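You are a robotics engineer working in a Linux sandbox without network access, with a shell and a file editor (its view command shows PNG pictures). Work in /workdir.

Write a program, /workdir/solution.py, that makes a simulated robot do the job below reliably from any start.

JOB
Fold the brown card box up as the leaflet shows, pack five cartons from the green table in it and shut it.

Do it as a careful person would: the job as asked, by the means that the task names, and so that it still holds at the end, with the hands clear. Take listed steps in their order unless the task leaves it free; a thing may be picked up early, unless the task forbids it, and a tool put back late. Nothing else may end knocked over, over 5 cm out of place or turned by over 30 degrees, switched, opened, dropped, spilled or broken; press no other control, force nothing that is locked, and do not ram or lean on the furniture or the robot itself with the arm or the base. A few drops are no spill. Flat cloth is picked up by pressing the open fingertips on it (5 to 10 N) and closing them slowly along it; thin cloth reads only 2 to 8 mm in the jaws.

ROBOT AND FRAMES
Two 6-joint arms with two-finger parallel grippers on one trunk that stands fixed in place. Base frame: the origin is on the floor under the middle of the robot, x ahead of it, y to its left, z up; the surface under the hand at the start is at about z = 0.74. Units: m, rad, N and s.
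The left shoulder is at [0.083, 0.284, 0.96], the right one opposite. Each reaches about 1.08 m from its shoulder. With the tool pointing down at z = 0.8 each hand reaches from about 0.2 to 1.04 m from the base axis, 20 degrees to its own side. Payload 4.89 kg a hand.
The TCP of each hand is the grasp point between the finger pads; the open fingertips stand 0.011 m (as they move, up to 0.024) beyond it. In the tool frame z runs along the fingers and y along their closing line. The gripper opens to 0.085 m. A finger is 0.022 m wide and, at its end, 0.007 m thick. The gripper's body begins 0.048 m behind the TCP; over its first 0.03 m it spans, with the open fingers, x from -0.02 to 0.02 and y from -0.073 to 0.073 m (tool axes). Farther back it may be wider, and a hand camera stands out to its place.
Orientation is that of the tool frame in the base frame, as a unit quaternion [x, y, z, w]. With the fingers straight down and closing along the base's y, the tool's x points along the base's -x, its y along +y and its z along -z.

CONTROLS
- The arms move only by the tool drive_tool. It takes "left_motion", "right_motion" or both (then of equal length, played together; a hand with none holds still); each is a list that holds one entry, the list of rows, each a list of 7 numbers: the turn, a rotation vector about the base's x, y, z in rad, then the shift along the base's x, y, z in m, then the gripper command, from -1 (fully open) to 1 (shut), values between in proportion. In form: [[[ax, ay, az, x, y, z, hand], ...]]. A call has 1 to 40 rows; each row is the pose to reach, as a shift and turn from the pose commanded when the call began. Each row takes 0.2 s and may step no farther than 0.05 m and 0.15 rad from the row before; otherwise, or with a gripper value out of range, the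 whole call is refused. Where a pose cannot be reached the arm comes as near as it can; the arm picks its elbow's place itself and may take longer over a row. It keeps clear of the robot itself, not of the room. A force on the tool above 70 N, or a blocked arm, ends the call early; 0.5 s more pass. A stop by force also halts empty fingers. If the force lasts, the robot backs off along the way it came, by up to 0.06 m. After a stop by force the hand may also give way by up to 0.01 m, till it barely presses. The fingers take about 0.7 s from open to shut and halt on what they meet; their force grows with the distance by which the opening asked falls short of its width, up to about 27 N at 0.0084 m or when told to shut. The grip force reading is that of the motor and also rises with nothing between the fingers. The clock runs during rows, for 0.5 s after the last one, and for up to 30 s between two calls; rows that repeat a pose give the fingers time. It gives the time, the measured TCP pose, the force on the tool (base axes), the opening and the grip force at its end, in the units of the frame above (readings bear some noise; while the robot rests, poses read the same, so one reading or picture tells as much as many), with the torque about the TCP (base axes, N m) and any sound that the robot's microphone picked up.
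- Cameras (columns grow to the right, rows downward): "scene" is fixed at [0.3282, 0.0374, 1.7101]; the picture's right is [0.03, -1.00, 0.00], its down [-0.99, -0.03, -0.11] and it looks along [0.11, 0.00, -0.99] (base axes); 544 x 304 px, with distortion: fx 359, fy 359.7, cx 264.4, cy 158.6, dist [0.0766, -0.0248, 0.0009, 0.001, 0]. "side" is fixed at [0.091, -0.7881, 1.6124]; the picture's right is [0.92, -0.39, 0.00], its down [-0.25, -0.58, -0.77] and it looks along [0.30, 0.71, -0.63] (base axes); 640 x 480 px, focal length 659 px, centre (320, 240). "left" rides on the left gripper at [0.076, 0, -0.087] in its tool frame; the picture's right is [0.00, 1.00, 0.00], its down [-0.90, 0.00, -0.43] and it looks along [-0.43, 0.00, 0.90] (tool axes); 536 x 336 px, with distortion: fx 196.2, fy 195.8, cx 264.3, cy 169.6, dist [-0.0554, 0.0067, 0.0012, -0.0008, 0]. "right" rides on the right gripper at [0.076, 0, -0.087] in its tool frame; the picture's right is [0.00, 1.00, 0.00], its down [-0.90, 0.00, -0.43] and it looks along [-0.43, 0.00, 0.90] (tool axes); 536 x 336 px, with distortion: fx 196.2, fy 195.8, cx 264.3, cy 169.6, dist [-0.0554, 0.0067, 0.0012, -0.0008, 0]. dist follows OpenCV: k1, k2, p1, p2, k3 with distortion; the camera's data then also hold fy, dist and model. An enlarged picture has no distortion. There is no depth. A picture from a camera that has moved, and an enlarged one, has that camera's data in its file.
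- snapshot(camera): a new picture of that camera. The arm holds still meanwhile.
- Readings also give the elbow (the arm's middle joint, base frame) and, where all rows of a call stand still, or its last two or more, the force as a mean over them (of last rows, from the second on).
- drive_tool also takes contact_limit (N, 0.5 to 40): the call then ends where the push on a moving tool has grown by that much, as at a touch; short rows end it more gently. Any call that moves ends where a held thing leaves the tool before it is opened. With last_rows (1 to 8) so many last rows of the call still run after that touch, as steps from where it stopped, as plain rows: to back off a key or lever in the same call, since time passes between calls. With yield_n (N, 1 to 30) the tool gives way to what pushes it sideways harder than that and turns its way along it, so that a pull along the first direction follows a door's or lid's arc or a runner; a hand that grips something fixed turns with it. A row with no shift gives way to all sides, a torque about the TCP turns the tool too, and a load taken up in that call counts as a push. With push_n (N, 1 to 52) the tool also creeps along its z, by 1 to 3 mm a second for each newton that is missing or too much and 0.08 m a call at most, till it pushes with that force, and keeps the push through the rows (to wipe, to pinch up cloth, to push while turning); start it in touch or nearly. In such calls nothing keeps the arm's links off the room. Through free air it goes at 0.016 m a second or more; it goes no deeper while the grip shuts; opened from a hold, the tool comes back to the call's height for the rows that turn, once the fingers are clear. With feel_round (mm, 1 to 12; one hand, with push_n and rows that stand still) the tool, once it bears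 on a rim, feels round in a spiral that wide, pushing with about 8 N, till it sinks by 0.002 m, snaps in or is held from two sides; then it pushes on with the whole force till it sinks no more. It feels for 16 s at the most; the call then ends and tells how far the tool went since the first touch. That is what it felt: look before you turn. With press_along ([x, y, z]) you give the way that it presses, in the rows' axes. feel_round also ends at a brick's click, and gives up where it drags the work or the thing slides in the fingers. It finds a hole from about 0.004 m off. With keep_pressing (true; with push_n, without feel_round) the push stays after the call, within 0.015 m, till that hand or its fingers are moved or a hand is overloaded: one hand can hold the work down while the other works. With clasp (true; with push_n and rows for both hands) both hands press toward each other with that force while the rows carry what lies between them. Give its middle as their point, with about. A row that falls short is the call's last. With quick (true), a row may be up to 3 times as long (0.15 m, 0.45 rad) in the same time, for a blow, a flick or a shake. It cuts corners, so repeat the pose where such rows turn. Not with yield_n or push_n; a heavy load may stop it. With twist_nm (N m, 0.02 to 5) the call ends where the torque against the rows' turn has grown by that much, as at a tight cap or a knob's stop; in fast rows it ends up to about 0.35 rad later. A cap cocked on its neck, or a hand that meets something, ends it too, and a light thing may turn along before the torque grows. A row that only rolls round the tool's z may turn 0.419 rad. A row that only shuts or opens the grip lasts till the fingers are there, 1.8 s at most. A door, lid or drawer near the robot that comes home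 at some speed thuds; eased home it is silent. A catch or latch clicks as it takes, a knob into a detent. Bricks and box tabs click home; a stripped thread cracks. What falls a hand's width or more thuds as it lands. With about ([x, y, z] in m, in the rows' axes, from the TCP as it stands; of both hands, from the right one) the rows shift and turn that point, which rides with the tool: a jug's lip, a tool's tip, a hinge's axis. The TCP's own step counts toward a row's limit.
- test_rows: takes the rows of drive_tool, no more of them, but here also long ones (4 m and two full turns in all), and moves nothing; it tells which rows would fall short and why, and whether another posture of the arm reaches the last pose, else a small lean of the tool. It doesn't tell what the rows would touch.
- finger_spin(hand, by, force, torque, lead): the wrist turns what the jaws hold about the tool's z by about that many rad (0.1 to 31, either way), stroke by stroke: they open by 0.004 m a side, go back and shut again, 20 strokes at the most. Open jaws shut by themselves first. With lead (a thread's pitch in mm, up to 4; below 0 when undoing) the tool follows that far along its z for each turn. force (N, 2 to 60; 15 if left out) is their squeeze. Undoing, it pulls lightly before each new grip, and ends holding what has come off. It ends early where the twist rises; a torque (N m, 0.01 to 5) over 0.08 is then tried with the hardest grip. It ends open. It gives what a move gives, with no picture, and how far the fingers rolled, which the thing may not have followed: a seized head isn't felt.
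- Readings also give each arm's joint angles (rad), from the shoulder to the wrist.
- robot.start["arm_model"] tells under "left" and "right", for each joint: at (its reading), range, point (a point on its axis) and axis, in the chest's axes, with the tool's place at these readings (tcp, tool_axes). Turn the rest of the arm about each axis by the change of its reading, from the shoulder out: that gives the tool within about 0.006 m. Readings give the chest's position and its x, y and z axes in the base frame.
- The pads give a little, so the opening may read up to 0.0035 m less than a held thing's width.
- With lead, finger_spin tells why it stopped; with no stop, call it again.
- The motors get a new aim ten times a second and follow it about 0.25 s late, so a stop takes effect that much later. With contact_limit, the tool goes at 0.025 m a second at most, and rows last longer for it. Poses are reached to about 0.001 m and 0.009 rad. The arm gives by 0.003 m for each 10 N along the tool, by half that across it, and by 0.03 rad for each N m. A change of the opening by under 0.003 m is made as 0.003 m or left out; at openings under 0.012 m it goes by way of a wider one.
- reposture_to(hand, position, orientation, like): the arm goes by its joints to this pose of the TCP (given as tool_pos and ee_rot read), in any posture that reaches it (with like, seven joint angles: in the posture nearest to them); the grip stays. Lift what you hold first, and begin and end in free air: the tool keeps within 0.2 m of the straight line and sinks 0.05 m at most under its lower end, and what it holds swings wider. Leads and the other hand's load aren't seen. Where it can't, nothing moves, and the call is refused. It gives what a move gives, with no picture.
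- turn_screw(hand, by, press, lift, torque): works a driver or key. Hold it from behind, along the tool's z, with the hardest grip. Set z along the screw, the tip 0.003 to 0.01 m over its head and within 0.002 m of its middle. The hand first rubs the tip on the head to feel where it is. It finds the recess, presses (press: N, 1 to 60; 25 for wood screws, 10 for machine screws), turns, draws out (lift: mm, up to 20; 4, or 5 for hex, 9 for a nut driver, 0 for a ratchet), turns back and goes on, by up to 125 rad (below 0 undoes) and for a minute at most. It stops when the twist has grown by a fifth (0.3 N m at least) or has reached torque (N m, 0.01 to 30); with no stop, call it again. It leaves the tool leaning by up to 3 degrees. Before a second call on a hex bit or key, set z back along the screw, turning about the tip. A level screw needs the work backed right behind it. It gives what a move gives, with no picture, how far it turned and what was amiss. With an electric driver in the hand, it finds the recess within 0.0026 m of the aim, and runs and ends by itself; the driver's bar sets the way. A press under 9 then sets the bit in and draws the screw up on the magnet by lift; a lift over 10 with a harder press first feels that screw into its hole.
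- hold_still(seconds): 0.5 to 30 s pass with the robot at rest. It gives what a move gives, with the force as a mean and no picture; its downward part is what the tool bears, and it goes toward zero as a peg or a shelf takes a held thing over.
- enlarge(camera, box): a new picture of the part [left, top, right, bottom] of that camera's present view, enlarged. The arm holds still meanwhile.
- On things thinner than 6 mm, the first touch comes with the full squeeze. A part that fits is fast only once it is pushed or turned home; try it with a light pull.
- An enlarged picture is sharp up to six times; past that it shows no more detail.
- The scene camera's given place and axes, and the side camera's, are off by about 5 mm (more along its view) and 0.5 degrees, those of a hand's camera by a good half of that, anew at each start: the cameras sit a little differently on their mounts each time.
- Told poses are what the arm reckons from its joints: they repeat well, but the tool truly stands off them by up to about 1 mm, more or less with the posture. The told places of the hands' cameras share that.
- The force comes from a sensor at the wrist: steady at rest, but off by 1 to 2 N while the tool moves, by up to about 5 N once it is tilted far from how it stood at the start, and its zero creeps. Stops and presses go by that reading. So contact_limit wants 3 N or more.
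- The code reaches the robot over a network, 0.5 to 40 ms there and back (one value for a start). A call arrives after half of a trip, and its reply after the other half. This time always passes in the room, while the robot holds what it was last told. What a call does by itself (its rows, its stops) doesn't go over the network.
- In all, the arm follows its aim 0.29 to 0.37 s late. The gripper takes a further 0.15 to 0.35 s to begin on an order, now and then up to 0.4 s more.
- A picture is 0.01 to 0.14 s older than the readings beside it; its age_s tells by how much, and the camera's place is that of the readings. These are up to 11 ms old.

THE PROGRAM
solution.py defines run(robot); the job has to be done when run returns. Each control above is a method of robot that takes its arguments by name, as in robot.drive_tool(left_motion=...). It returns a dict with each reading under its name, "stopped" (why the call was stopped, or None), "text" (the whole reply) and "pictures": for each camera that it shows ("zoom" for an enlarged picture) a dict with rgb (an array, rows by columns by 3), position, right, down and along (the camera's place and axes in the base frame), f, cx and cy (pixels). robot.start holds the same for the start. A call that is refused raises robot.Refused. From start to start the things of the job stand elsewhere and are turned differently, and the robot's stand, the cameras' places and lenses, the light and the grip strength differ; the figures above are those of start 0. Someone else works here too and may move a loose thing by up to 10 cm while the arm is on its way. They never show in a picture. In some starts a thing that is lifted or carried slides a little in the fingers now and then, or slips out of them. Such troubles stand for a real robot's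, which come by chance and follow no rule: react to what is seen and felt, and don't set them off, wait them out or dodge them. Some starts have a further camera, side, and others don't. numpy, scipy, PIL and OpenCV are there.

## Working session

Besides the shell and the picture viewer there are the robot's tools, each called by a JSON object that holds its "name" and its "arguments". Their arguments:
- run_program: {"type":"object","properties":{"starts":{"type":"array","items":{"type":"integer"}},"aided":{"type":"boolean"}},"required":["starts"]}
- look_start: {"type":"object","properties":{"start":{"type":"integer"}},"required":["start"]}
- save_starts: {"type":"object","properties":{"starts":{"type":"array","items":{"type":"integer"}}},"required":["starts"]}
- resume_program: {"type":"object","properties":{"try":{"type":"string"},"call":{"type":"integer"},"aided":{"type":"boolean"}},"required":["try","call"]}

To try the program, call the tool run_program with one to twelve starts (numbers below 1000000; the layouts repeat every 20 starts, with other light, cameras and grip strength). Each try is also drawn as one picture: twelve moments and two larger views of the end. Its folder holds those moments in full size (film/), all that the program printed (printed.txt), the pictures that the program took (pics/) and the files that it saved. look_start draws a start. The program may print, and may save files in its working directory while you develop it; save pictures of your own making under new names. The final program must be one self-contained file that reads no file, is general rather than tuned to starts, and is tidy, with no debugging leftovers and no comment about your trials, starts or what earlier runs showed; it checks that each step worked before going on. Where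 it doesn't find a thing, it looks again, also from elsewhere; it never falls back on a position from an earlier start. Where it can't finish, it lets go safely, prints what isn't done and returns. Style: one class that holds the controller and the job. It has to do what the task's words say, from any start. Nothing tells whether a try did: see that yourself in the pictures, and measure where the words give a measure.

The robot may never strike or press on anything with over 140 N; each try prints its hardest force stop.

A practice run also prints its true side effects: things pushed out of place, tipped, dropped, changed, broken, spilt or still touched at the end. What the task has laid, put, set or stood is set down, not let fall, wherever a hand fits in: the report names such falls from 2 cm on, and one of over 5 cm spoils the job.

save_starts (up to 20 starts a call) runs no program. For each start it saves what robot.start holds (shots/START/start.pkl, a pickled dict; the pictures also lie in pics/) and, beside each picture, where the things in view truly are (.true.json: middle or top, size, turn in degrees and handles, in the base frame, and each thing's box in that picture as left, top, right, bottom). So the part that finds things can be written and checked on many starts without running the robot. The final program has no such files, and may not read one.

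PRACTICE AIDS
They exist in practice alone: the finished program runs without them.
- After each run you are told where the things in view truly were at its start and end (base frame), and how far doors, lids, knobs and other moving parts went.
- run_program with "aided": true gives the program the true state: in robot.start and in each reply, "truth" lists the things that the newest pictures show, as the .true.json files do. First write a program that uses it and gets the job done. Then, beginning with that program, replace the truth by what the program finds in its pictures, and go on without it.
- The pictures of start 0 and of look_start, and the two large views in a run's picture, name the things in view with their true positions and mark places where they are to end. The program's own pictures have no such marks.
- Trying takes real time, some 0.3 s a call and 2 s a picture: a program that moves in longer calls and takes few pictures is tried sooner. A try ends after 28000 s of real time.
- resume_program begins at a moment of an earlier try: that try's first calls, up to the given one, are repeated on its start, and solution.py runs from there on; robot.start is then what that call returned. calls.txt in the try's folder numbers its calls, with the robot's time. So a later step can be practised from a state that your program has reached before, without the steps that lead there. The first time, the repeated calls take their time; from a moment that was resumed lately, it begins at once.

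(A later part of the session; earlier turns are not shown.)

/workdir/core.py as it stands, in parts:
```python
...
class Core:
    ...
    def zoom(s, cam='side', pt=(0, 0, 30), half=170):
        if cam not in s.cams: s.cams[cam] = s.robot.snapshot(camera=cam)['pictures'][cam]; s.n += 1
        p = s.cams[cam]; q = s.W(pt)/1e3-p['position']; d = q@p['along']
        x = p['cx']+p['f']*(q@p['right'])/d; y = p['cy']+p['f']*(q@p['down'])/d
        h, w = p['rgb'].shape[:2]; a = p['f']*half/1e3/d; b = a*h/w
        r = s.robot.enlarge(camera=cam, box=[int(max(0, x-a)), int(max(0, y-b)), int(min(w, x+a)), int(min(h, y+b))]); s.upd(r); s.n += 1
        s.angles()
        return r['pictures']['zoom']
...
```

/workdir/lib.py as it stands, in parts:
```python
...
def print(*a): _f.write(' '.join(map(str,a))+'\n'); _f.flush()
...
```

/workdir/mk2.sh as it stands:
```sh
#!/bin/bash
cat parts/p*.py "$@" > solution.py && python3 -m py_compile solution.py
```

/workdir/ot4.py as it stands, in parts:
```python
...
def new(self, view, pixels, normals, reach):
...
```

```bash
cd /workdir && cat dev.py && cat lg && ./mk2.sh dev.py && for s in 41 42 43 44 45 46 47 48 49 50 51 52; do echo -n "$s: "; grep -i held runs/041_start$s/log.txt | tr '\n' ';' | cut -c1-400; echo; done
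```

```text
# ======================= development only =======================
import pickle, sys, os, time
_f = open('log.txt', 'w')
def log(*a): _f.write(' '.join(map(str, a))+'\n'); _f.flush()
def fm(v, n=1): return '['+' '.join(f'{x:.{n}f}' for x in v)+']'
def short(k): return {'lid': 'lid', 'lid flap': 'flap'}.get(k, ''.join(w[0] for w in k.split()))
class Spy:
    def __init__(s, robot): s.r = robot; s.n = 0; s.truth = None; s.start = robot.start; s.Refused = robot.Refused
    def __getattr__(s, k):
        def f(**kw):
            s.n += 1; r = getattr(s.r, k)(**kw)
            if r.get('pictures') and r.get('truth') is not None: s.truth = r['truth']
            return r
        return f
class Dev(BoxPacker):
    verbose = True; film = ()
    def __init__(s, robot):
        super().__init__(Spy(robot)); s.nv = 0; s.side = (robot.start.get('pictures') or {}).get('side')
    def box_truth(s):
        F = {t['name'][15:]: t for t in s.robot.truth or [] if t['name'].startswith('brown')}
        if '' not in F: return None, F
        b = F['']; yaw = np.radians(b['yaw']); c = np.array(b['centre'][:2])*1e3
        P = {'': (0, 0), 'inside': (0, 1.7), 'left side': (-96.5, 0), 'right side': (96.5, 0), 'front wall': (0, -54.6), 'back wall': (0, 54.5)}
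        if 'back' not in s.fold and 'back' not in s.springy:
            P.update({'lid': (0, 99.6), 'lid flap': (0, 198.5), 'left lid wing': (-92.2, 149.3), 'right lid wing': (92.2, 149.3)})
        pts = [(P[k], np.array(t.get('pivot', t.get('centre', t.get('top')))[:2])*1e3) for k, t in F.items() if k in P]
        m = np.array([complex(*a) for a, _ in pts]); o = np.array([complex(*b) for _, b in pts])
        yaw = np.angle(((m-m.mean()).conj()*(o-o.mean())).sum()+1e4*np.exp(1j*yaw)); c = (o-m*np.exp(1j*yaw)).mean()
        return np.array([c.real, c.imag, yaw]), F
    def err(s, place=None):
        T, F = s.box_truth(); place = s.place if place is None else place
        if T is None: return 'no truth'
        e = yawed(-T[2]).apply([*(place-T)[:2], 0])
        return f'err {fm(e[:2])} {np.degrees(wrap(place[2]-T[2])):.2f} tilt {F[""].get("tilt")} '+' '.join(f"{short(k)}={t['now']:.0f}" for k, t in sorted(F.items()) if 'now' in t and abs(t['now']) > 1.5)
    def state(s): return {k: v for k, v in s.__dict__.items() if k in ('mount', 'cast', 'table', 'front_edge', 'ends', 'table_y', 'back_limit', 'work_place', 'place', 'fold', 'springy', 'cartons', 'packed', 'sides_up', 'goal')}
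    def view(s, camera, picture=None):
        picture = picture or s.robot.snapshot(camera=camera)['pictures'][camera]
        s.nv += 1; pickle.dump(dict(camera=camera, picture=picture, truth=s.robot.truth, true_place=s.box_truth()[0], state=s.state(), call=s.robot.n, by=[sys._getframe(i).f_code.co_name for i in range(1, 6)]), open(f'v{s.nv:03d}.pkl', 'wb'))
        return super().view(camera, picture)
    def fit_box(s, views, place, calibrate=(), reaches=(12, 6, 3)):
        t = time.process_time(); p = super().fit_box(views, place, calibrate, reaches); share = s.agreement(views, p)
        log(f'   fit v{s.nv}', [v['camera'][0] for v in views], f'share {share:.2f} moved {np.linalg.norm((p-place)[:2]):.1f}', s.err(p), f'({time.process_time()-t:.1f}s)')
        if calibrate: log('   mounts', *[fm(m[:3])+fm(np.degrees(m[3:]), 2) for m in s.mount.values()], 'table', round(s.table, 2))
        return p
    def measure(s, view, ranges):
        super().measure(view, ranges); log('   measure', {k: float(s.fold[k]) for k in ranges}, s.err())
    def match_carton(s, view, place, reach, turn, cell, *a):
        score, p = super().match_carton(view, place, reach, turn, cell, *a)
        T = [t for t in s.robot.truth or [] if t['name'] == 'carton']
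        if cell == 1:
            o = ''
            if T:
                t = min(T, key=lambda t: np.linalg.norm(np.array(t['centre'][:2])*1e3-p[:2]))
                o = 'err '+fm(yawed(-p[2]).apply([*(p[:2]-np.array(t['centre'][:2])*1e3), 0])[:2])+f" {np.degrees(wrap(p[2]-np.radians(t['yaw']), np.pi)):.0f} z {t['centre'][2]} tilt {t.get('tilt')}"
            log(f'   carton v{s.nv} score {score:.2f} at', fm(p[:2], 0), 'moved', fm((p-place)[:2]), o)
        return score, p
    def true_cartons(s):
        T = s.box_truth()[0]; T = s.place if T is None else T
        return ' '.join(fm([*yawed(-T[2]).apply([*(np.array(t['centre'][:2])*1e3-T[:2]), 0])[:2], t['centre'][2]*1e3-740, wrap(t['yaw']-np.degrees(T[2]), 180), t.get('tilt') or 0], 0) for t in s.robot.truth or [] if t['name'] == 'carton')
    def carton_shift(s, hand, a):
        x = super().carton_shift(hand, a); log(f'   shift v{s.nv} {x:.1f}', s.true_cartons()); return x
    def survey(s, ahead=0.):
        s.hover({hand: s.lookout(hand, ahead) for hand in HANDS}); views = []
        for camera in s.mount:
            views.append(s.view(camera))
            if camera == 'scene': log('   true cartons', s.true_cartons(), 'box', fm(s.box_truth()[0] if s.box_truth()[0] is not None else [0]))
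        return views
    def find_cartons(s, views):
        super().find_cartons(views); log('   cartons', *[fm(c[:2], 0) for c in s.cartons], 'edge', s.front_edge, 'work', s.work_place)
    def drive(s, rows, **kw):
        super().drive(rows, **kw); r = s.reply
        names = [sys._getframe(i).f_code.co_name for i in range(2, 5)]
        plain = names[0] in ('hover', 'descend', 'release', 'retreat', 'set_down', 'pick_carton', 'drag_box')
        o = f"#{s.robot.n} t={r['time_s']:.0f} {names[0]}:{sys._getframe(2).f_lineno}"+('<'+names[1] if plain else ''); show = not plain and s.verbose
        for h in HANDS:
            p, R = s.measured(h); F = s.force(h)
            if h in rows:
                tip = yawed(-s.place[2]).apply(p+R.apply(UP)*tip_reach(s.opening(h))-[*s.place[:2], s.table]); e = yawed(-s.place[2]).apply(p-s.goal[h][0])
                o += f" |{h[0]} {fm(tip, 0)}"+(f" e{fm(e)}" if abs(e).max() > 1.3 else '')+f" F{fm(F, 0)} w{s.opening(h):.1f}"
                show |= plain and (np.linalg.norm(F) > 4 or abs(e).max() > 2)
            elif np.linalg.norm(F) > 3: o += f" |{h[0]} F{fm(F, 0)}"
        if r['stopped']: o += ' STOP '+str(r['stopped'])[:330]; show = True
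        extra = [l for l in r['text'].split('\n') if l and not l.startswith(('time_s', 'left_', 'right_', 'left joints', 'right joints', 'chest', 'stopped', 'stops so'))]
        if extra: o += ' TXT '+' / '.join(extra)[:330]; show = True
        if show: log(o)
        if names[0] in s.film: s.peek()
    def peek(s, pt=(0, 0, 40), half=160):
        if s.side is None:
            try: s.side = s.robot.snapshot(camera='side')['pictures']['side']
            except s.robot.Refused: s.side = dict(s.robot.snapshot(camera='scene')['pictures']['scene'], scene=1)
        p = s.side; q = s.placed(np.array(pt, float), s.place)/1e3-p['position']; d = q@p['along']
        x = p['cx']+p['f']*(q@p['right'])/d; y = p['cy']+p['f']*(q@p['down'])/d
        h, w = p['rgb'].shape[:2]; a = p['f']*half/1e3/d; b = a*h/w
        s.robot.enlarge(camera='scene' if 'scene' in p else 'side', box=[int(max(0, x-a)), int(max(0, y-b)), int(min(w, x+a)), int(min(h, y+b))]); log('      peek', s.err())
    def attempt(s, step, tries=4):
        log(f'== {step.__name__} at call {s.robot.n}'); pickle.dump(s.state(), open(f'state_{step.__name__}_{s.robot.n}.pkl', 'wb'))
        return super().attempt(step, tries)
_init = Failed.__init__
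def _log_failure(self, *a): _init(self, *a); log('!! FAILED', *a)
Failed.__init__ = _log_failure
def run(robot): Dev(robot).run()
#!/bin/bash
d=$(ls -d runs/${1}* | tail -1); cat $(find $d -name log.txt); grep -A12 Traceback $d/printed.txt | tail -12
41:   held [0.0 0.0 0.5] 90.0 0 w 22.7 dt 4.8;  held [0.0 0.0 -0.5] 90.0 0 w 22.7 dt 4.3;  held [0.0 1.0 -0.5] -90.0 0 w 22.7 dt 4.8;  held [1.0 1.0 0.5] -90.0 0 w 22.7 dt 4.6;  held [1.0 0.0 0.5] -90.0 0 w 22.7 dt 5.2;

42:   held [0.0 0.0 0.5] -90.0 0 w 22.6 dt 4.9;  held [0.0 0.0 0.5] -90.0 0 w 22.6 dt 4.5;  held [-1.0 0.0 0.5] -90.0 0 w 22.6 dt 4.5;  held [0.0 1.0 0.5] 90.0 0 w 22.6 dt 3.1;  held [-1.0 0.0 0.5] 90.0 0 w 22.6 dt 3.9;

43:   held [0.0 -1.0 0.5] 90.0 0 w 22.9 dt 5.1;  held [0.0 0.0 0.5] -90.0 0 w 22.9 dt 4.1;  held [0.0 -1.0 0.5] 90.0 0 w 22.9 dt 4.8;  held [0.0 1.0 0.5] -90.0 0 w 22.9 dt 4.7;  held [0.0 1.0 0.5] -90.0 0 w 22.9 dt 5.0;

44:   held [0.0 0.0 0.5] -90.0 0 w 22.8 dt 5.2;  held [0.0 0.0 -0.5] 90.0 0 w 22.8 dt 4.9;  held [0.0 0.0 0.5] -90.0 0 w 22.8 dt 3.7;  held [0.0 1.0 0.5] -90.0 0 w 22.8 dt 5.0;  held [0.0 -1.0 -0.5] 90.0 0 w 22.8 dt 4.4;

45:   held [0.0 0.0 -2.5] -90.0 0 w 22.9 dt 4.9;  held [0.0 0.0 0.5] -90.0 0 w 22.9 dt 4.5;  held [0.0 0.0 -0.5] 90.0 0 w 22.9 dt 4.3;  held [0.0 1.0 -0.5] -90.0 0 w 22.9 dt 4.0;  held [-1.0 0.0 -2.5] 90.0 0 w 22.9 dt 4.3;

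46:   held [0.0 0.0 0.5] 90.0 0 w 22.9 dt 5.2;  held [0.0 0.0 0.5] -90.0 0 w 22.9 dt 4.8;  held [0.0 1.0 0.5] 90.0 0 w 22.9 dt 4.2;  held [0.0 0.0 0.5] -90.0 0 w 22.9 dt 4.8;  held [0.0 -1.0 0.5] -90.0 0 w 22.9 dt 4.8;

47:   held [0.0 0.0 0.5] 90.0 0 w 22.8 dt 5.0;  held [-1.0 0.0 0.5] 90.0 0 w 22.8 dt 4.0;  held [0.0 0.0 0.5] -90.0 0 w 22.8 dt 4.4;  held [0.0 0.0 0.5] -90.0 0 w 22.8 dt 3.6;  held [0.0 0.0 0.5] -90.0 0 w 22.8 dt 3.4;

48:   held [0.0 0.0 -0.5] 90.0 0 w 22.7 dt 4.1;  held [0.0 -1.0 -0.5] 90.0 0 w 22.7 dt 5.0;  held [0.0 1.0 0.5] -90.0 0 w 22.7 dt 4.8;  held [0.0 0.0 0.5] -90.0 0 w 22.7 dt 4.4;  held [0.0 1.0 -0.5] -90.0 0 w 22.7 dt 5.2;

49:   held [0.0 0.0 -0.5] 90.0 0 w 22.8 dt 5.0;  held [-1.0 0.0 0.5] -90.0 0 w 22.8 dt 5.3;  held [0.0 1.0 0.5] -90.0 0 w 22.8 dt 4.3;  held [0.0 0.0 0.5] -90.0 0 w 22.8 dt 4.8;  held [0.0 0.0 -0.5] 90.0 1 w 22.8 dt 5.1;

50:   held [0.0 0.0 0.5] 90.0 0 w 22.9 dt 4.5;  held [0.0 0.0 0.5] -90.0 0 w 22.9 dt 5.1;  held [0.0 0.0 0.5] -90.0 0 w 22.9 dt 5.1;  held [0.0 0.0 -0.5] -90.0 0 w 22.9 dt 4.5;  held [0.0 1.0 1.5] 90.0 0 w 22.9 dt 4.7;

51:   held [0.0 0.0 -0.5] 90.0 0 w 22.8 dt 4.7;  held [0.0 0.0 -1.5] -90.0 0 w 22.8 dt 3.3;  held [0.0 0.0 0.5] -90.0 0 w 22.8 dt 4.3;  held [0.0 -1.0 0.5] -90.0 0 w 22.8 dt 5.3;  held [0.0 0.0 -0.5] 90.0 0 w 22.8 dt 5.0;

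52:   held [0.0 1.0 0.5] -90.0 0 w 22.7 dt 4.0;  held [0.0 0.0 0.5] 89.0 0 w 22.7 dt 5.0;  held [0.0 0.0 -0.5] 90.0 0 w 22.7 dt 4.5;  held [0.0 1.0 -0.5] -90.0 0 w 22.7 dt 4.5;  held [0.0 1.0 -0.5] -90.0 0 w 22.7 dt 4.2;
```

{"name": "run_program", "arguments": {"starts": [66,55,56,63], "aided": true}}

```text
start 66: the program ran to its end; ended at 917 s after 357 calls; force stops 0; side effects: none; picture: runs/042_start66/film.png
truly, at the start (base frame, m): brown card box middle [0.402, 0.107, 0.741], turned 132.0 degrees; carton middle [0.451, -0.236, 0.751], turned -34.0 degrees; brown card box inside top [0.401, 0.106, 0.743], turned 132.0 degrees; carton middle [0.305, 0.331, 0.751], turned 21.0 degrees; carton middle [0.44, -0.106, 0.751], turned 1.0 degrees; carton middle [0.522, 0.389, 0.751], turned -18.0 degrees; carton middle [0.552, 0.314, 0.751], turned 19.0 degrees; brown card box left side middle [0.482, 0.018, 0.741], turned to 0.0 degrees (shut 90.0, open 0.0); brown card box left back ear middle [0.425, -0.033, 0.741], turned to 0.0 degrees (shut 90.0, open 0.0); brown card box left front ear middle [0.541, 0.072, 0.741], turned to -0.0 degrees (shut 90.0, open 0.0); brown card box left lid wing middle [0.361, -0.075, 0.741], turned to 0.0 degrees (shut 90.0, open 0.0); brown card box back wall middle [0.345, 0.056, 0.741], turned to -0.0 degrees (shut 90.0, open 0.0); box leaflet middle [0.779, 0.191, 0.873], turned -83.0 degrees; brown card box right front ear middle [0.382, 0.249, 0.741], turned to -0.0 degrees (shut 90.0, open 0.0); brown card box inner wall middle [0.498, 0.193, 0.741], turned to -0.0 degrees (shut 90.0, open 0.0); brown card box front wall middle [0.46, 0.159, 0.741], turned to -0.0 degrees (shut 90.0,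 open 0.0)
truly, at the end (base frame, m): brown card box middle [0.443, 0.038, 0.741], turned -180.0 degrees; carton middle [0.457, 0.035, 0.754], turned 91.0 degrees; brown card box inside top [0.443, 0.037, 0.743], turned -180.0 degrees; carton middle [0.482, 0.036, 0.754], turned 89.0 degrees; carton middle [0.506, 0.034, 0.754], turned -90.0 degrees; carton middle [0.419, 0.034, 0.754], turned -90.0 degrees; carton middle [0.38, 0.036, 0.754], turned -90.0 degrees; brown card box wall top middle [0.443, 0.09, 0.787], turned to 87.1 degrees (shut 90.0, open 0.0); brown card box front wall middle [0.443, 0.093, 0.764], turned to 89.3 degrees (shut 90.0, open 0.0); brown card box right front ear middle [0.375, 0.09, 0.764], turned to 89.6 degrees (shut 90.0, open 0.0); brown card box inner wall middle [0.443, 0.086, 0.765], turned to 92.0 degrees (shut 90.0, open 0.0); brown card box lid flap middle [0.443, 0.082, 0.767], turned to 85.9 degrees (shut 90.0, open 0.0); brown card box left front ear middle [0.511, 0.09, 0.764], turned to 89.6 degrees (shut 90.0, open 0.0)
truly, parts that move: brown card box left side turns from 90 (shut) to 0 (open) degrees: 0 at the start, 0 to 149.9 on the way, 90.1 at the end; brown card box left back ear turns from 90 (shut) to 0 (open) degrees: 0 at the start, -41.8 to 151.1 on the way, 89.4 at the end; brown card box left front ear turns from 90 (shut) to 0 (open) degrees: -0 at the start, -41.9 to 134.4 on the way, 89.6 at the end; brown card box left lid wing turns from 90 (shut) to 0 (open) degrees: 0 at the start, 0 to 162.4 on the way, 95.2 at the end; brown card box back wall turns from 90 (shut) to 0 (open) degrees: -0 at the start, -0.1 to 90.6 on the way, 87.3 at the end; brown card box right front ear turns from 90 (shut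) to 0 (open) degrees: -0 at the start, -35.3 to 134.7 on the way, 89.6 at the end; brown card box inner wall turns from 90 (shut) to 0 (open) degrees: -0 at the start, -0 to 108 on the way, 92 at the end; brown card box front wall turns from 90 (shut) to 0 (open) degrees: -0 at the start, -0 to 90.7 on the way, 89.3 at the end
The box is folded, packed and shut.

start 55: the program ran to its end; ended at 949 s after 366 calls; force stops 0; side effects: none; picture: runs/042_start55/film.png
truly, at the start (base frame, m): brown card box middle [0.347, -0.018, 0.741], turned -103.0 degrees; carton middle [0.562, -0.184, 0.751], turned 26.0 degrees; brown card box inside top [0.348, -0.018, 0.743], turned -103.0 degrees; carton middle [0.336, 0.182, 0.751], turned 3.0 degrees; carton middle [0.43, -0.313, 0.751], turned -38.0 degrees; carton middle [0.624, 0.223, 0.751], turned -19.0 degrees; carton middle [0.495, 0.156, 0.751], turned 13.0 degrees; brown card box right lid wing middle [0.471, -0.157, 0.741], turned to 0.0 degrees (shut 90.0, open 0.0); brown card box lid flap middle [0.558, -0.065, 0.741], turned to -0.0 degrees (shut 90.0, open 0.0); box leaflet middle [0.768, -0.129, 0.873], turned -94.0 degrees; brown card box lid middle [0.492, -0.051, 0.741], turned to -0.0 degrees (shut 90.0, open 0.0); brown card box right back ear middle [0.395, -0.151, 0.741], turned to 0.0 degrees (shut 90.0, open 0.0); brown card box back wall middle [0.422, -0.035, 0.741], turned to -0.0 degrees (shut 90.0, open 0.0); brown card box right side middle [0.321, -0.134, 0.741], turned to 0.0 degrees (shut 90.0, open 0.0); brown card box left lid wing middle [0.518, 0.054, 0.741], turned to 0.0 degrees (shut 90.0, open 0.0); brown card box left back ear middle [0.447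, 0.081, 0.741], turned to 0.0 degrees (shut 90.0, open 0.0)
truly, at the end (base frame, m): brown card box middle [0.443, 0.038, 0.741], turned -180.0 degrees; carton middle [0.483, 0.035, 0.754], turned 90.0 degrees; brown card box inside top [0.443, 0.037, 0.743], turned -180.0 degrees; carton middle [0.381, 0.032, 0.754], turned -90.0 degrees; carton middle [0.458, 0.032, 0.754], turned -94.0 degrees; carton middle [0.507, 0.033, 0.754], turned -90.0 degrees; carton middle [0.419, 0.032, 0.754], turned 91.0 degrees; brown card box wall top middle [0.443, 0.09, 0.786], turned to 92.4 degrees (shut 90.0, open 0.0); brown card box front wall middle [0.443, 0.093, 0.764], turned to 89.4 degrees (shut 90.0, open 0.0); brown card box right front ear middle [0.375, 0.089, 0.764], turned to 89.6 degrees (shut 90.0, open 0.0); brown card box inner wall middle [0.443, 0.086, 0.764], turned to 86.7 degrees (shut 90.0, open 0.0); brown card box lid flap middle [0.443, 0.082, 0.766], turned to 85.6 degrees (shut 90.0, open 0.0); brown card box left front ear middle [0.51, 0.09, 0.764], turned to 89.6 degrees (shut 90.0, open 0.0)
truly, parts that move: brown card box right lid wing turns from 90 (shut) to 0 (open) degrees: 0 at the start, 0 to 162.8 on the way, 95.2 at the end; brown card box lid flap turns from 90 (shut) to 0 (open) degrees: -0 at the start, -0 to 111.1 on the way, 85.6 at the end; brown card box lid turns from 90 (shut) to 0 (open) degrees: -0 at the start, -0 to 93.9 on the way, 93.9 at the end; brown card box right back ear turns from 90 (shut) to 0 (open) degrees: 0 at the start, -45.5 to 149.3 on the way, 89.4 at the end; brown card box back wall turns from 90 (shut) to 0 (open) degrees: -0 at the start, -0.1 to 90.6 on the way, 87.3 at the end; brown card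 box right side turns from 90 (shut) to 0 (open) degrees: 0 at the start, 0 to 150.8 on the way, 90.3 at the end; brown card box left lid wing turns from 90 (shut) to 0 (open) degrees: 0 at the start, 0 to 162 on the way, 93.4 at the end; brown card box left back ear turns from 90 (shut) to 0 (open) degrees: 0 at the start, -45.3 to 150.8 on the way, 89.4 at the end
The box is folded, packed and shut.

start 56: the program ran to its end; ended at 956 s after 378 calls; force stops 0; side effects: none; picture: runs/042_start56/film.png
truly, at the start (base frame, m): brown card box middle [0.567, 0.055, 0.741], turned -27.0 degrees; carton middle [0.63, 0.413, 0.751], turned -25.0 degrees; brown card box inside top [0.568, 0.057, 0.743], turned -27.0 degrees; carton middle [0.502, -0.203, 0.751], turned 31.0 degrees; carton middle [0.621, 0.338, 0.751], turned -16.0 degrees; carton middle [0.387, 0.256, 0.751], turned 10.0 degrees; carton middle [0.716, -0.099, 0.751], turned -6.0 degrees; brown card box inner wall middle [0.509, -0.06, 0.741], turned to -0.0 degrees (shut 90.0, open 0.0); brown card box wall top middle [0.521, -0.037, 0.741], turned to -0.0 degrees (shut 90.0, open 0.0); brown card box right front ear middle [0.638, -0.07, 0.741], turned to -0.0 degrees (shut 90.0, open 0.0); brown card box front wall middle [0.532, -0.014, 0.741], turned to -0.0 degrees (shut 90.0, open 0.0); brown card box right side middle [0.674, 0.001, 0.741], turned to 0.0 degrees (shut 90.0, open 0.0); brown card box left lid wing middle [0.539, 0.239, 0.741], turned to 0.0 degrees (shut 90.0, open 0.0); brown card box left front ear middle [0.425, 0.037, 0.741], turned to -0.0 degrees (shut 90.0, open 0.0); brown card box left back ear middle [0.496, 0.177, 0.741], turned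 to 0.0 degrees (shut 90.0, open 0.0); brown card box lid flap middle [0.665, 0.249, 0.741], turned to 0.0 degrees (shut 90.0, open 0.0)
truly, at the end (base frame, m): brown card box middle [0.489, -0.037, 0.741], turned -1.0 degrees; carton middle [0.552, -0.034, 0.754], turned -90.0 degrees; brown card box inside top [0.489, -0.035, 0.743], turned -1.0 degrees; carton middle [0.513, -0.033, 0.754], turned -91.0 degrees; carton middle [0.451, -0.033, 0.754], turned 87.0 degrees; carton middle [0.426, -0.033, 0.754], turned 89.0 degrees; carton middle [0.475, -0.031, 0.754], turned -95.0 degrees; brown card box wall top middle [0.488, -0.089, 0.787], turned to 89.2 degrees (shut 90.0, open 0.0); brown card box left front ear middle [0.421, -0.087, 0.764], turned to 89.6 degrees (shut 90.0, open 0.0); brown card box front wall middle [0.488, -0.092, 0.764], turned to 89.3 degrees (shut 90.0, open 0.0); brown card box inner wall middle [0.488, -0.085, 0.765], turned to 89.9 degrees (shut 90.0, open 0.0); brown card box lid flap middle [0.489, -0.08, 0.766], turned to 85.8 degrees (shut 90.0, open 0.0); brown card box right front ear middle [0.556, -0.09, 0.764], turned to 89.6 degrees (shut 90.0, open 0.0)
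truly, parts that move: brown card box inner wall turns from 90 (shut) to 0 (open) degrees: -0 at the start, -0 to 108.1 on the way, 89.9 at the end; brown card box wall top turns from 90 (shut) to 0 (open) degrees: -0 at the start, -0 to 98.7 on the way, 89.2 at the end; brown card box right front ear turns from 90 (shut) to 0 (open) degrees: -0 at the start, -27.9 to 133.2 on the way, 89.6 at the end; brown card box front wall turns from 90 (shut) to 0 (open) degrees: -0 at the start, -0 to 90.8 on the way, 89.3 at the end; brown card box right side turns from 90 (shut) to 0 (open) degrees: 0 at the start, 0 to 146.5 on the way, 90.1 at the end; brown card box left lid wing turns from 90 (shut) to 0 (open) degrees: 0 at the start, 0 to 161.5 on the way, 94.8 at the end; brown card box left front ear turns from 90 (shut) to 0 (open) degrees: -0 at the start, -38.4 to 134.3 on the way, 89.6 at the end; brown card box left back ear turns from 90 (shut) to 0 (open) degrees: 0 at the start, -38.4 to 150.3 on the way, 89.4 at the end
The box is folded, packed and shut.

start 63: the program ran to its end; ended at 914 s after 356 calls; force stops 0; side effects: none; picture: runs/042_start63/film.png
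truly, at the start (base frame, m): brown card box middle [0.561, -0.043, 0.741], turned 123.0 degrees; carton middle [0.771, -0.183, 0.751], turned -30.0 degrees; brown card box inside top [0.56, -0.044, 0.743], turned 123.0 degrees; carton middle [0.527, 0.287, 0.751], turned -32.0 degrees; carton middle [0.726, -0.244, 0.751], turned 1.0 degrees; carton middle [0.731, 0.142, 0.751], turned 10.0 degrees; carton middle [0.733, 0.291, 0.751], turned -20.0 degrees; brown card box left lid wing middle [0.493, -0.217, 0.741], turned to 0.0 degrees (shut 90.0, open 0.0); brown card box left back ear middle [0.562, -0.185, 0.741], turned to 0.0 degrees (shut 90.0, open 0.0); brown card box left side middle [0.626, -0.143, 0.741], turned to 0.0 degrees (shut 90.0, open 0.0); brown card box lid middle [0.436, -0.125, 0.741], turned to -0.0 degrees (shut 90.0, open 0.0); brown card box right front ear middle [0.563, 0.1, 0.741], turned to -0.0 degrees (shut 90.0, open 0.0); brown card box back wall middle [0.496, -0.085, 0.741], turned to -0.0 degrees (shut 90.0, open 0.0); brown card box lid flap middle [0.379, -0.162, 0.741], turned to -0.0 degrees (shut 90.0, open 0.0); brown card box left front ear middle [0.693, -0.099, 0.741], turned to -0.0 degrees (shut 90.0, open 0.0); brown card box inner wall middle [0.669, 0.027, 0.741], turned to 0.0 degrees (shut 90.0, open 0.0)
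truly, at the end (base frame, m): brown card box middle [0.526, 0.041, 0.741], turned -178.0 degrees; carton middle [0.59, 0.038, 0.754], turned -88.0 degrees; brown card box inside top [0.526, 0.039, 0.743], turned -178.0 degrees; carton middle [0.564, 0.035, 0.754], turned -92.0 degrees; carton middle [0.539, 0.039, 0.754], turned 90.0 degrees; carton middle [0.501, 0.036, 0.754], turned 92.0 degrees; carton middle [0.463, 0.033, 0.754], turned -89.0 degrees; brown card box wall top middle [0.524, 0.092, 0.787], turned to 86.9 degrees (shut 90.0, open 0.0); brown card box right front ear middle [0.456, 0.09, 0.764], turned to 89.6 degrees (shut 90.0, open 0.0); brown card box front wall middle [0.524, 0.096, 0.764], turned to 89.3 degrees (shut 90.0, open 0.0); brown card box inner wall middle [0.524, 0.089, 0.765], turned to 92.2 degrees (shut 90.0, open 0.0); brown card box lid flap middle [0.524, 0.084, 0.766], turned to 85.5 degrees (shut 90.0, open 0.0); brown card box left front ear middle [0.592, 0.094, 0.764], turned to 89.6 degrees (shut 90.0, open 0.0)
truly, parts that move: brown card box left lid wing turns from 90 (shut) to 0 (open) degrees: 0 at the start, 0 to 163 on the way, 92.5 at the end; brown card box left back ear turns from 90 (shut) to 0 (open) degrees: 0 at the start, -40.6 to 149.8 on the way, 89.4 at the end; brown card box left side turns from 90 (shut) to 0 (open) degrees: 0 at the start, 0 to 149.6 on the way, 90.5 at the end; brown card box lid turns from 90 (shut) to 0 (open) degrees: -0 at the start, -0 to 94.1 on the way, 94.1 at the end; brown card box right front ear turns from 90 (shut) to 0 (open) degrees: -0 at the start, -42.1 to 134 on the way, 89.6 at the end; brown card box back wall turns from 90 (shut) to 0 (open) degrees: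 -0 at the start, -0.1 to 90.6 on the way, 87.3 at the end; brown card box lid flap turns from 90 (shut) to 0 (open) degrees: -0 at the start, -0 to 113.9 on the way, 85.5 at the end; brown card box left front ear turns from 90 (shut) to 0 (open) degrees: -0 at the start, -40.7 to 134.7 on the way, 89.6 at the end
The box is folded, packed and shut.
```

```bash
cd /workdir && for s in 66 55 56 63; do echo "=== $s"; grep -E 'FAILED|^==|shift|STOP' runs/042_start$s/log.txt | cut -c1-220; done
```

```text
=== 66
== calibrate at call 0
#22 t=54 feel_table:574 |l [-0 0 3] e[-0.3 0.5 21.1] F[-0 1 1] w0.0 STOP stopped in row 12 (left hand): the force on the tool changed by as much as was asked; the commanded pose now lies on the row's line, as far along a
== arrange at call 23
#43 t=92 set_down:983<clear_away |r [-400 151 12] e[-0.1 0.2 1.9] F[-0 1 0] w22.9 STOP stopped in row 8 (right hand): the force on the tool changed by as much as was asked; the commanded pose now lies on the row's line, 
== sides at call 45
== arrange at call 87
== ears at call 99
== front at call 132
== lid_panels at call 170
== back at call 231
== pack at call 263
   shift v48 -0.0 [-10 343 11 -0 0] [-114 335 11 -0 0] [-63 4 14 90 0] [-79 -346 11 -18 0] [138 -288 11 21 0]
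   shift v51 -1.5 [-10 343 11 -0 0] [-24 2 14 90 0] [-63 4 14 90 0] [-79 -346 11 -18 0] [138 -288 11 21 0]
   shift v54 -1.0 [-0 3 14 90 0] [-38 2 14 88 0] [-63 4 14 90 0] [-79 -346 11 -18 0] [138 -288 11 21 0]
   shift v57 -0.5 [-14 3 14 -89 0] [-39 2 14 89 0] [-63 4 14 -90 0] [24 4 14 -90 0] [-79 -346 11 -18 0]
   shift v60 -1.0 [-14 3 14 -89 0] [-39 2 14 89 0] [-63 4 14 -90 0] [24 4 14 -90 0] [62 3 14 -90 0]
== shut at call 325
=== 55
== calibrate at call 0
#22 t=55 feel_table:574 |r [0 0 3] e[0.0 0.1 20.9] F[-1 -0 1] w0.0 STOP stopped in row 12 (right hand): the force on the tool changed by as much as was asked; the commanded pose now lies on the row's line, as far along a
== arrange at call 23
== sides at call 54
== arrange at call 96
== ears at call 108
== front at call 141
== lid_panels at call 179
== back at call 240
== pack at call 272
   shift v49 1.0 [-112 342 11 -0 0] [86 -248 11 -0 0] [-50 -256 11 -0 0] [-63 4 14 90 0] [14 357 11 -38 0]
   shift v52 -0.5 [-24 3 14 -89 0] [86 -248 11 -0 0] [-50 -256 11 -0 0] [-63 4 14 90 0] [14 357 11 -38 0]
   shift v55 -0.0 [-38 3 14 -88 0] [87 -248 11 0 0] [0 4 14 -89 0] [-63 4 14 -90 0] [13 357 11 -38 0]
   shift v58 0.5 [-40 3 14 -90 0] [87 -248 11 0 0] [-14 5 14 85 0] [-64 4 14 -90 0] [24 5 14 -90 0]
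   shift v61 -0.0 [-40 3 14 -90 0] [62 4 14 -90 0] [-14 5 14 85 0] [-64 4 14 -90 0] [24 5 14 -89 0]
== shut at call 334
=== 56
== calibrate at call 0
#22 t=55 feel_table:574 |l [0 0 3] e[0.2 0.1 21.2] F[-0 0 1] w0.0 STOP stopped in row 13 (left hand): the force on the tool changed by as much as was asked; the commanded pose now lies on the row's line, as far along as 
== arrange at call 23
== sides at call 63
== arrange at call 105
== ears at call 117
== front at call 150
== lid_panels at call 189
== back at call 252
== pack at call 284
   shift v50 -1.0 [37 423 11 1 0] [-104 340 11 1 0] [15 -250 11 1 0] [-63 3 14 -90 0] [132 457 11 -24 0]
   shift v53 -1.0 [37 423 11 1 0] [-104 340 11 1 0] [-25 3 14 -90 0] [-63 3 14 -90 0] [132 457 11 -24 0]
   shift v56 1.0 [37 423 11 1 0] [-104 340 11 1 0] [-39 4 14 89 0] [-63 3 14 -90 0] [0 5 14 -90 0]
   shift v59 0.0 [37 423 11 1 0] [24 4 14 -90 0] [-39 4 14 88 0] [-63 3 14 -90 0] [-14 6 14 86 0]
   shift v62 0.0 [63 4 14 -90 0] [24 4 14 -90 0] [-39 4 14 88 0] [-63 3 14 -90 0] [-14 6 14 86 0]
== shut at call 346
=== 63
== calibrate at call 0
#22 t=54 feel_table:574 |r [-0 -0 3] e[-0.1 -0.3 21.0] F[1 -1 2] w0.0 STOP stopped in row 13 (right hand): the force on the tool changed by as much as was asked; the commanded pose now lies on the row's line, as far alon
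== arrange at call 23
== sides at call 36
== arrange at call 81
== ears at call 93
== front at call 126
== lid_panels at call 164
== back at call 230
== pack at call 262
   shift v47 -0.0 [-64 4 14 -90 0] [-5 -244 11 -33 0] [-195 291 11 0 0] [-211 -244 11 -21 0] [-241 231 11 -31 0]
   shift v50 -0.0 [-64 4 14 -90 0] [-26 5 14 -90 0] [-195 291 11 0 0] [-241 231 11 -31 0] [-5 -244 11 -33 0]
   shift v53 -2.0 [-64 5 14 -90 0] [-39 6 14 86 0] [0 2 14 -90 0] [-241 231 11 -31 0] [-5 -244 11 -33 0]
   shift v56 0.0 [-64 5 14 -90 0] [-39 6 14 86 0] [-14 3 14 89 0] [25 4 14 -90 0] [-5 -244 11 -33 0]
   shift v59 1.0 [-64 5 14 -90 0] [-39 6 14 86 0] [-14 3 14 89 0] [25 4 14 -90 0] [62 5 14 89 0]
== shut at call 324
```

View /workdir/runs/042_start56/film.png

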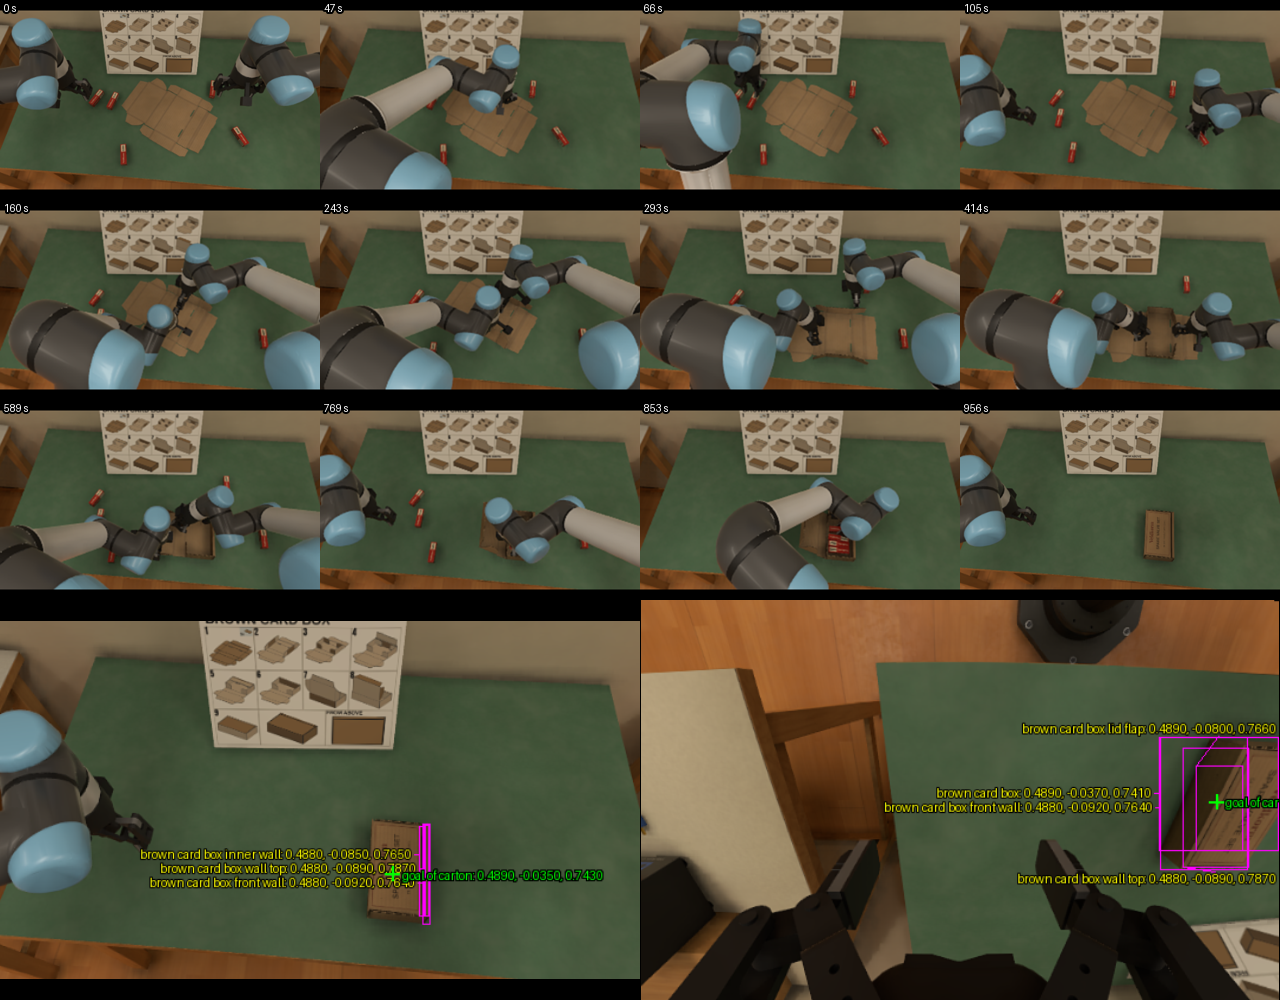

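```bash
cd /workdir && ls runs | head -30; ls runs/001*/pics 2>/dev/null | head; find runs -name '*zoom.png' | sort | head -8
```

```text
002_start18
003_start14
004_start14
005_start14
006_start14
007_start14
008_start14
009_start14
010_start14
011_start14
012_start14
013_start14
014_start14
015_start14
016_start14
017_start14
018_start14
019_start14
020_start14
021_start14
022_start14
023_start14
024_start14
025_start14
026_start14
027_start14
028_start14
029_start14
030_start14
031_start14
runs/002_start18/pics/001_zoom.png
runs/002_start18/pics/002_zoom.png
runs/002_start18/pics/003_zoom.png
runs/002_start18/pics/004_zoom.png
runs/002_start18/pics/005_zoom.png
runs/002_start18/pics/006_zoom.png
runs/003_start14/pics/001_zoom.png
runs/003_start14/pics/002_zoom.png
```

```bash
cd /workdir && python3 -c "
from PIL import Image
import glob
fs=sorted(glob.glob('runs/002_start18/pics/*zoom.png'))
ims=[Image.open(f) for f in fs]
print([i.size for i in ims])
W=640
o=Image.new('RGB',(W*2,480*3))
for k,i in enumerate(ims):
    i=i.copy(); i.thumbnail((W,480)); o.paste(i,((k%2)*W,(k//2)*480))
o.save('m1.png')
"
```

```text
[(544, 307), (544, 307), (544, 307), (544, 307), (544, 307), (544, 307)]
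```

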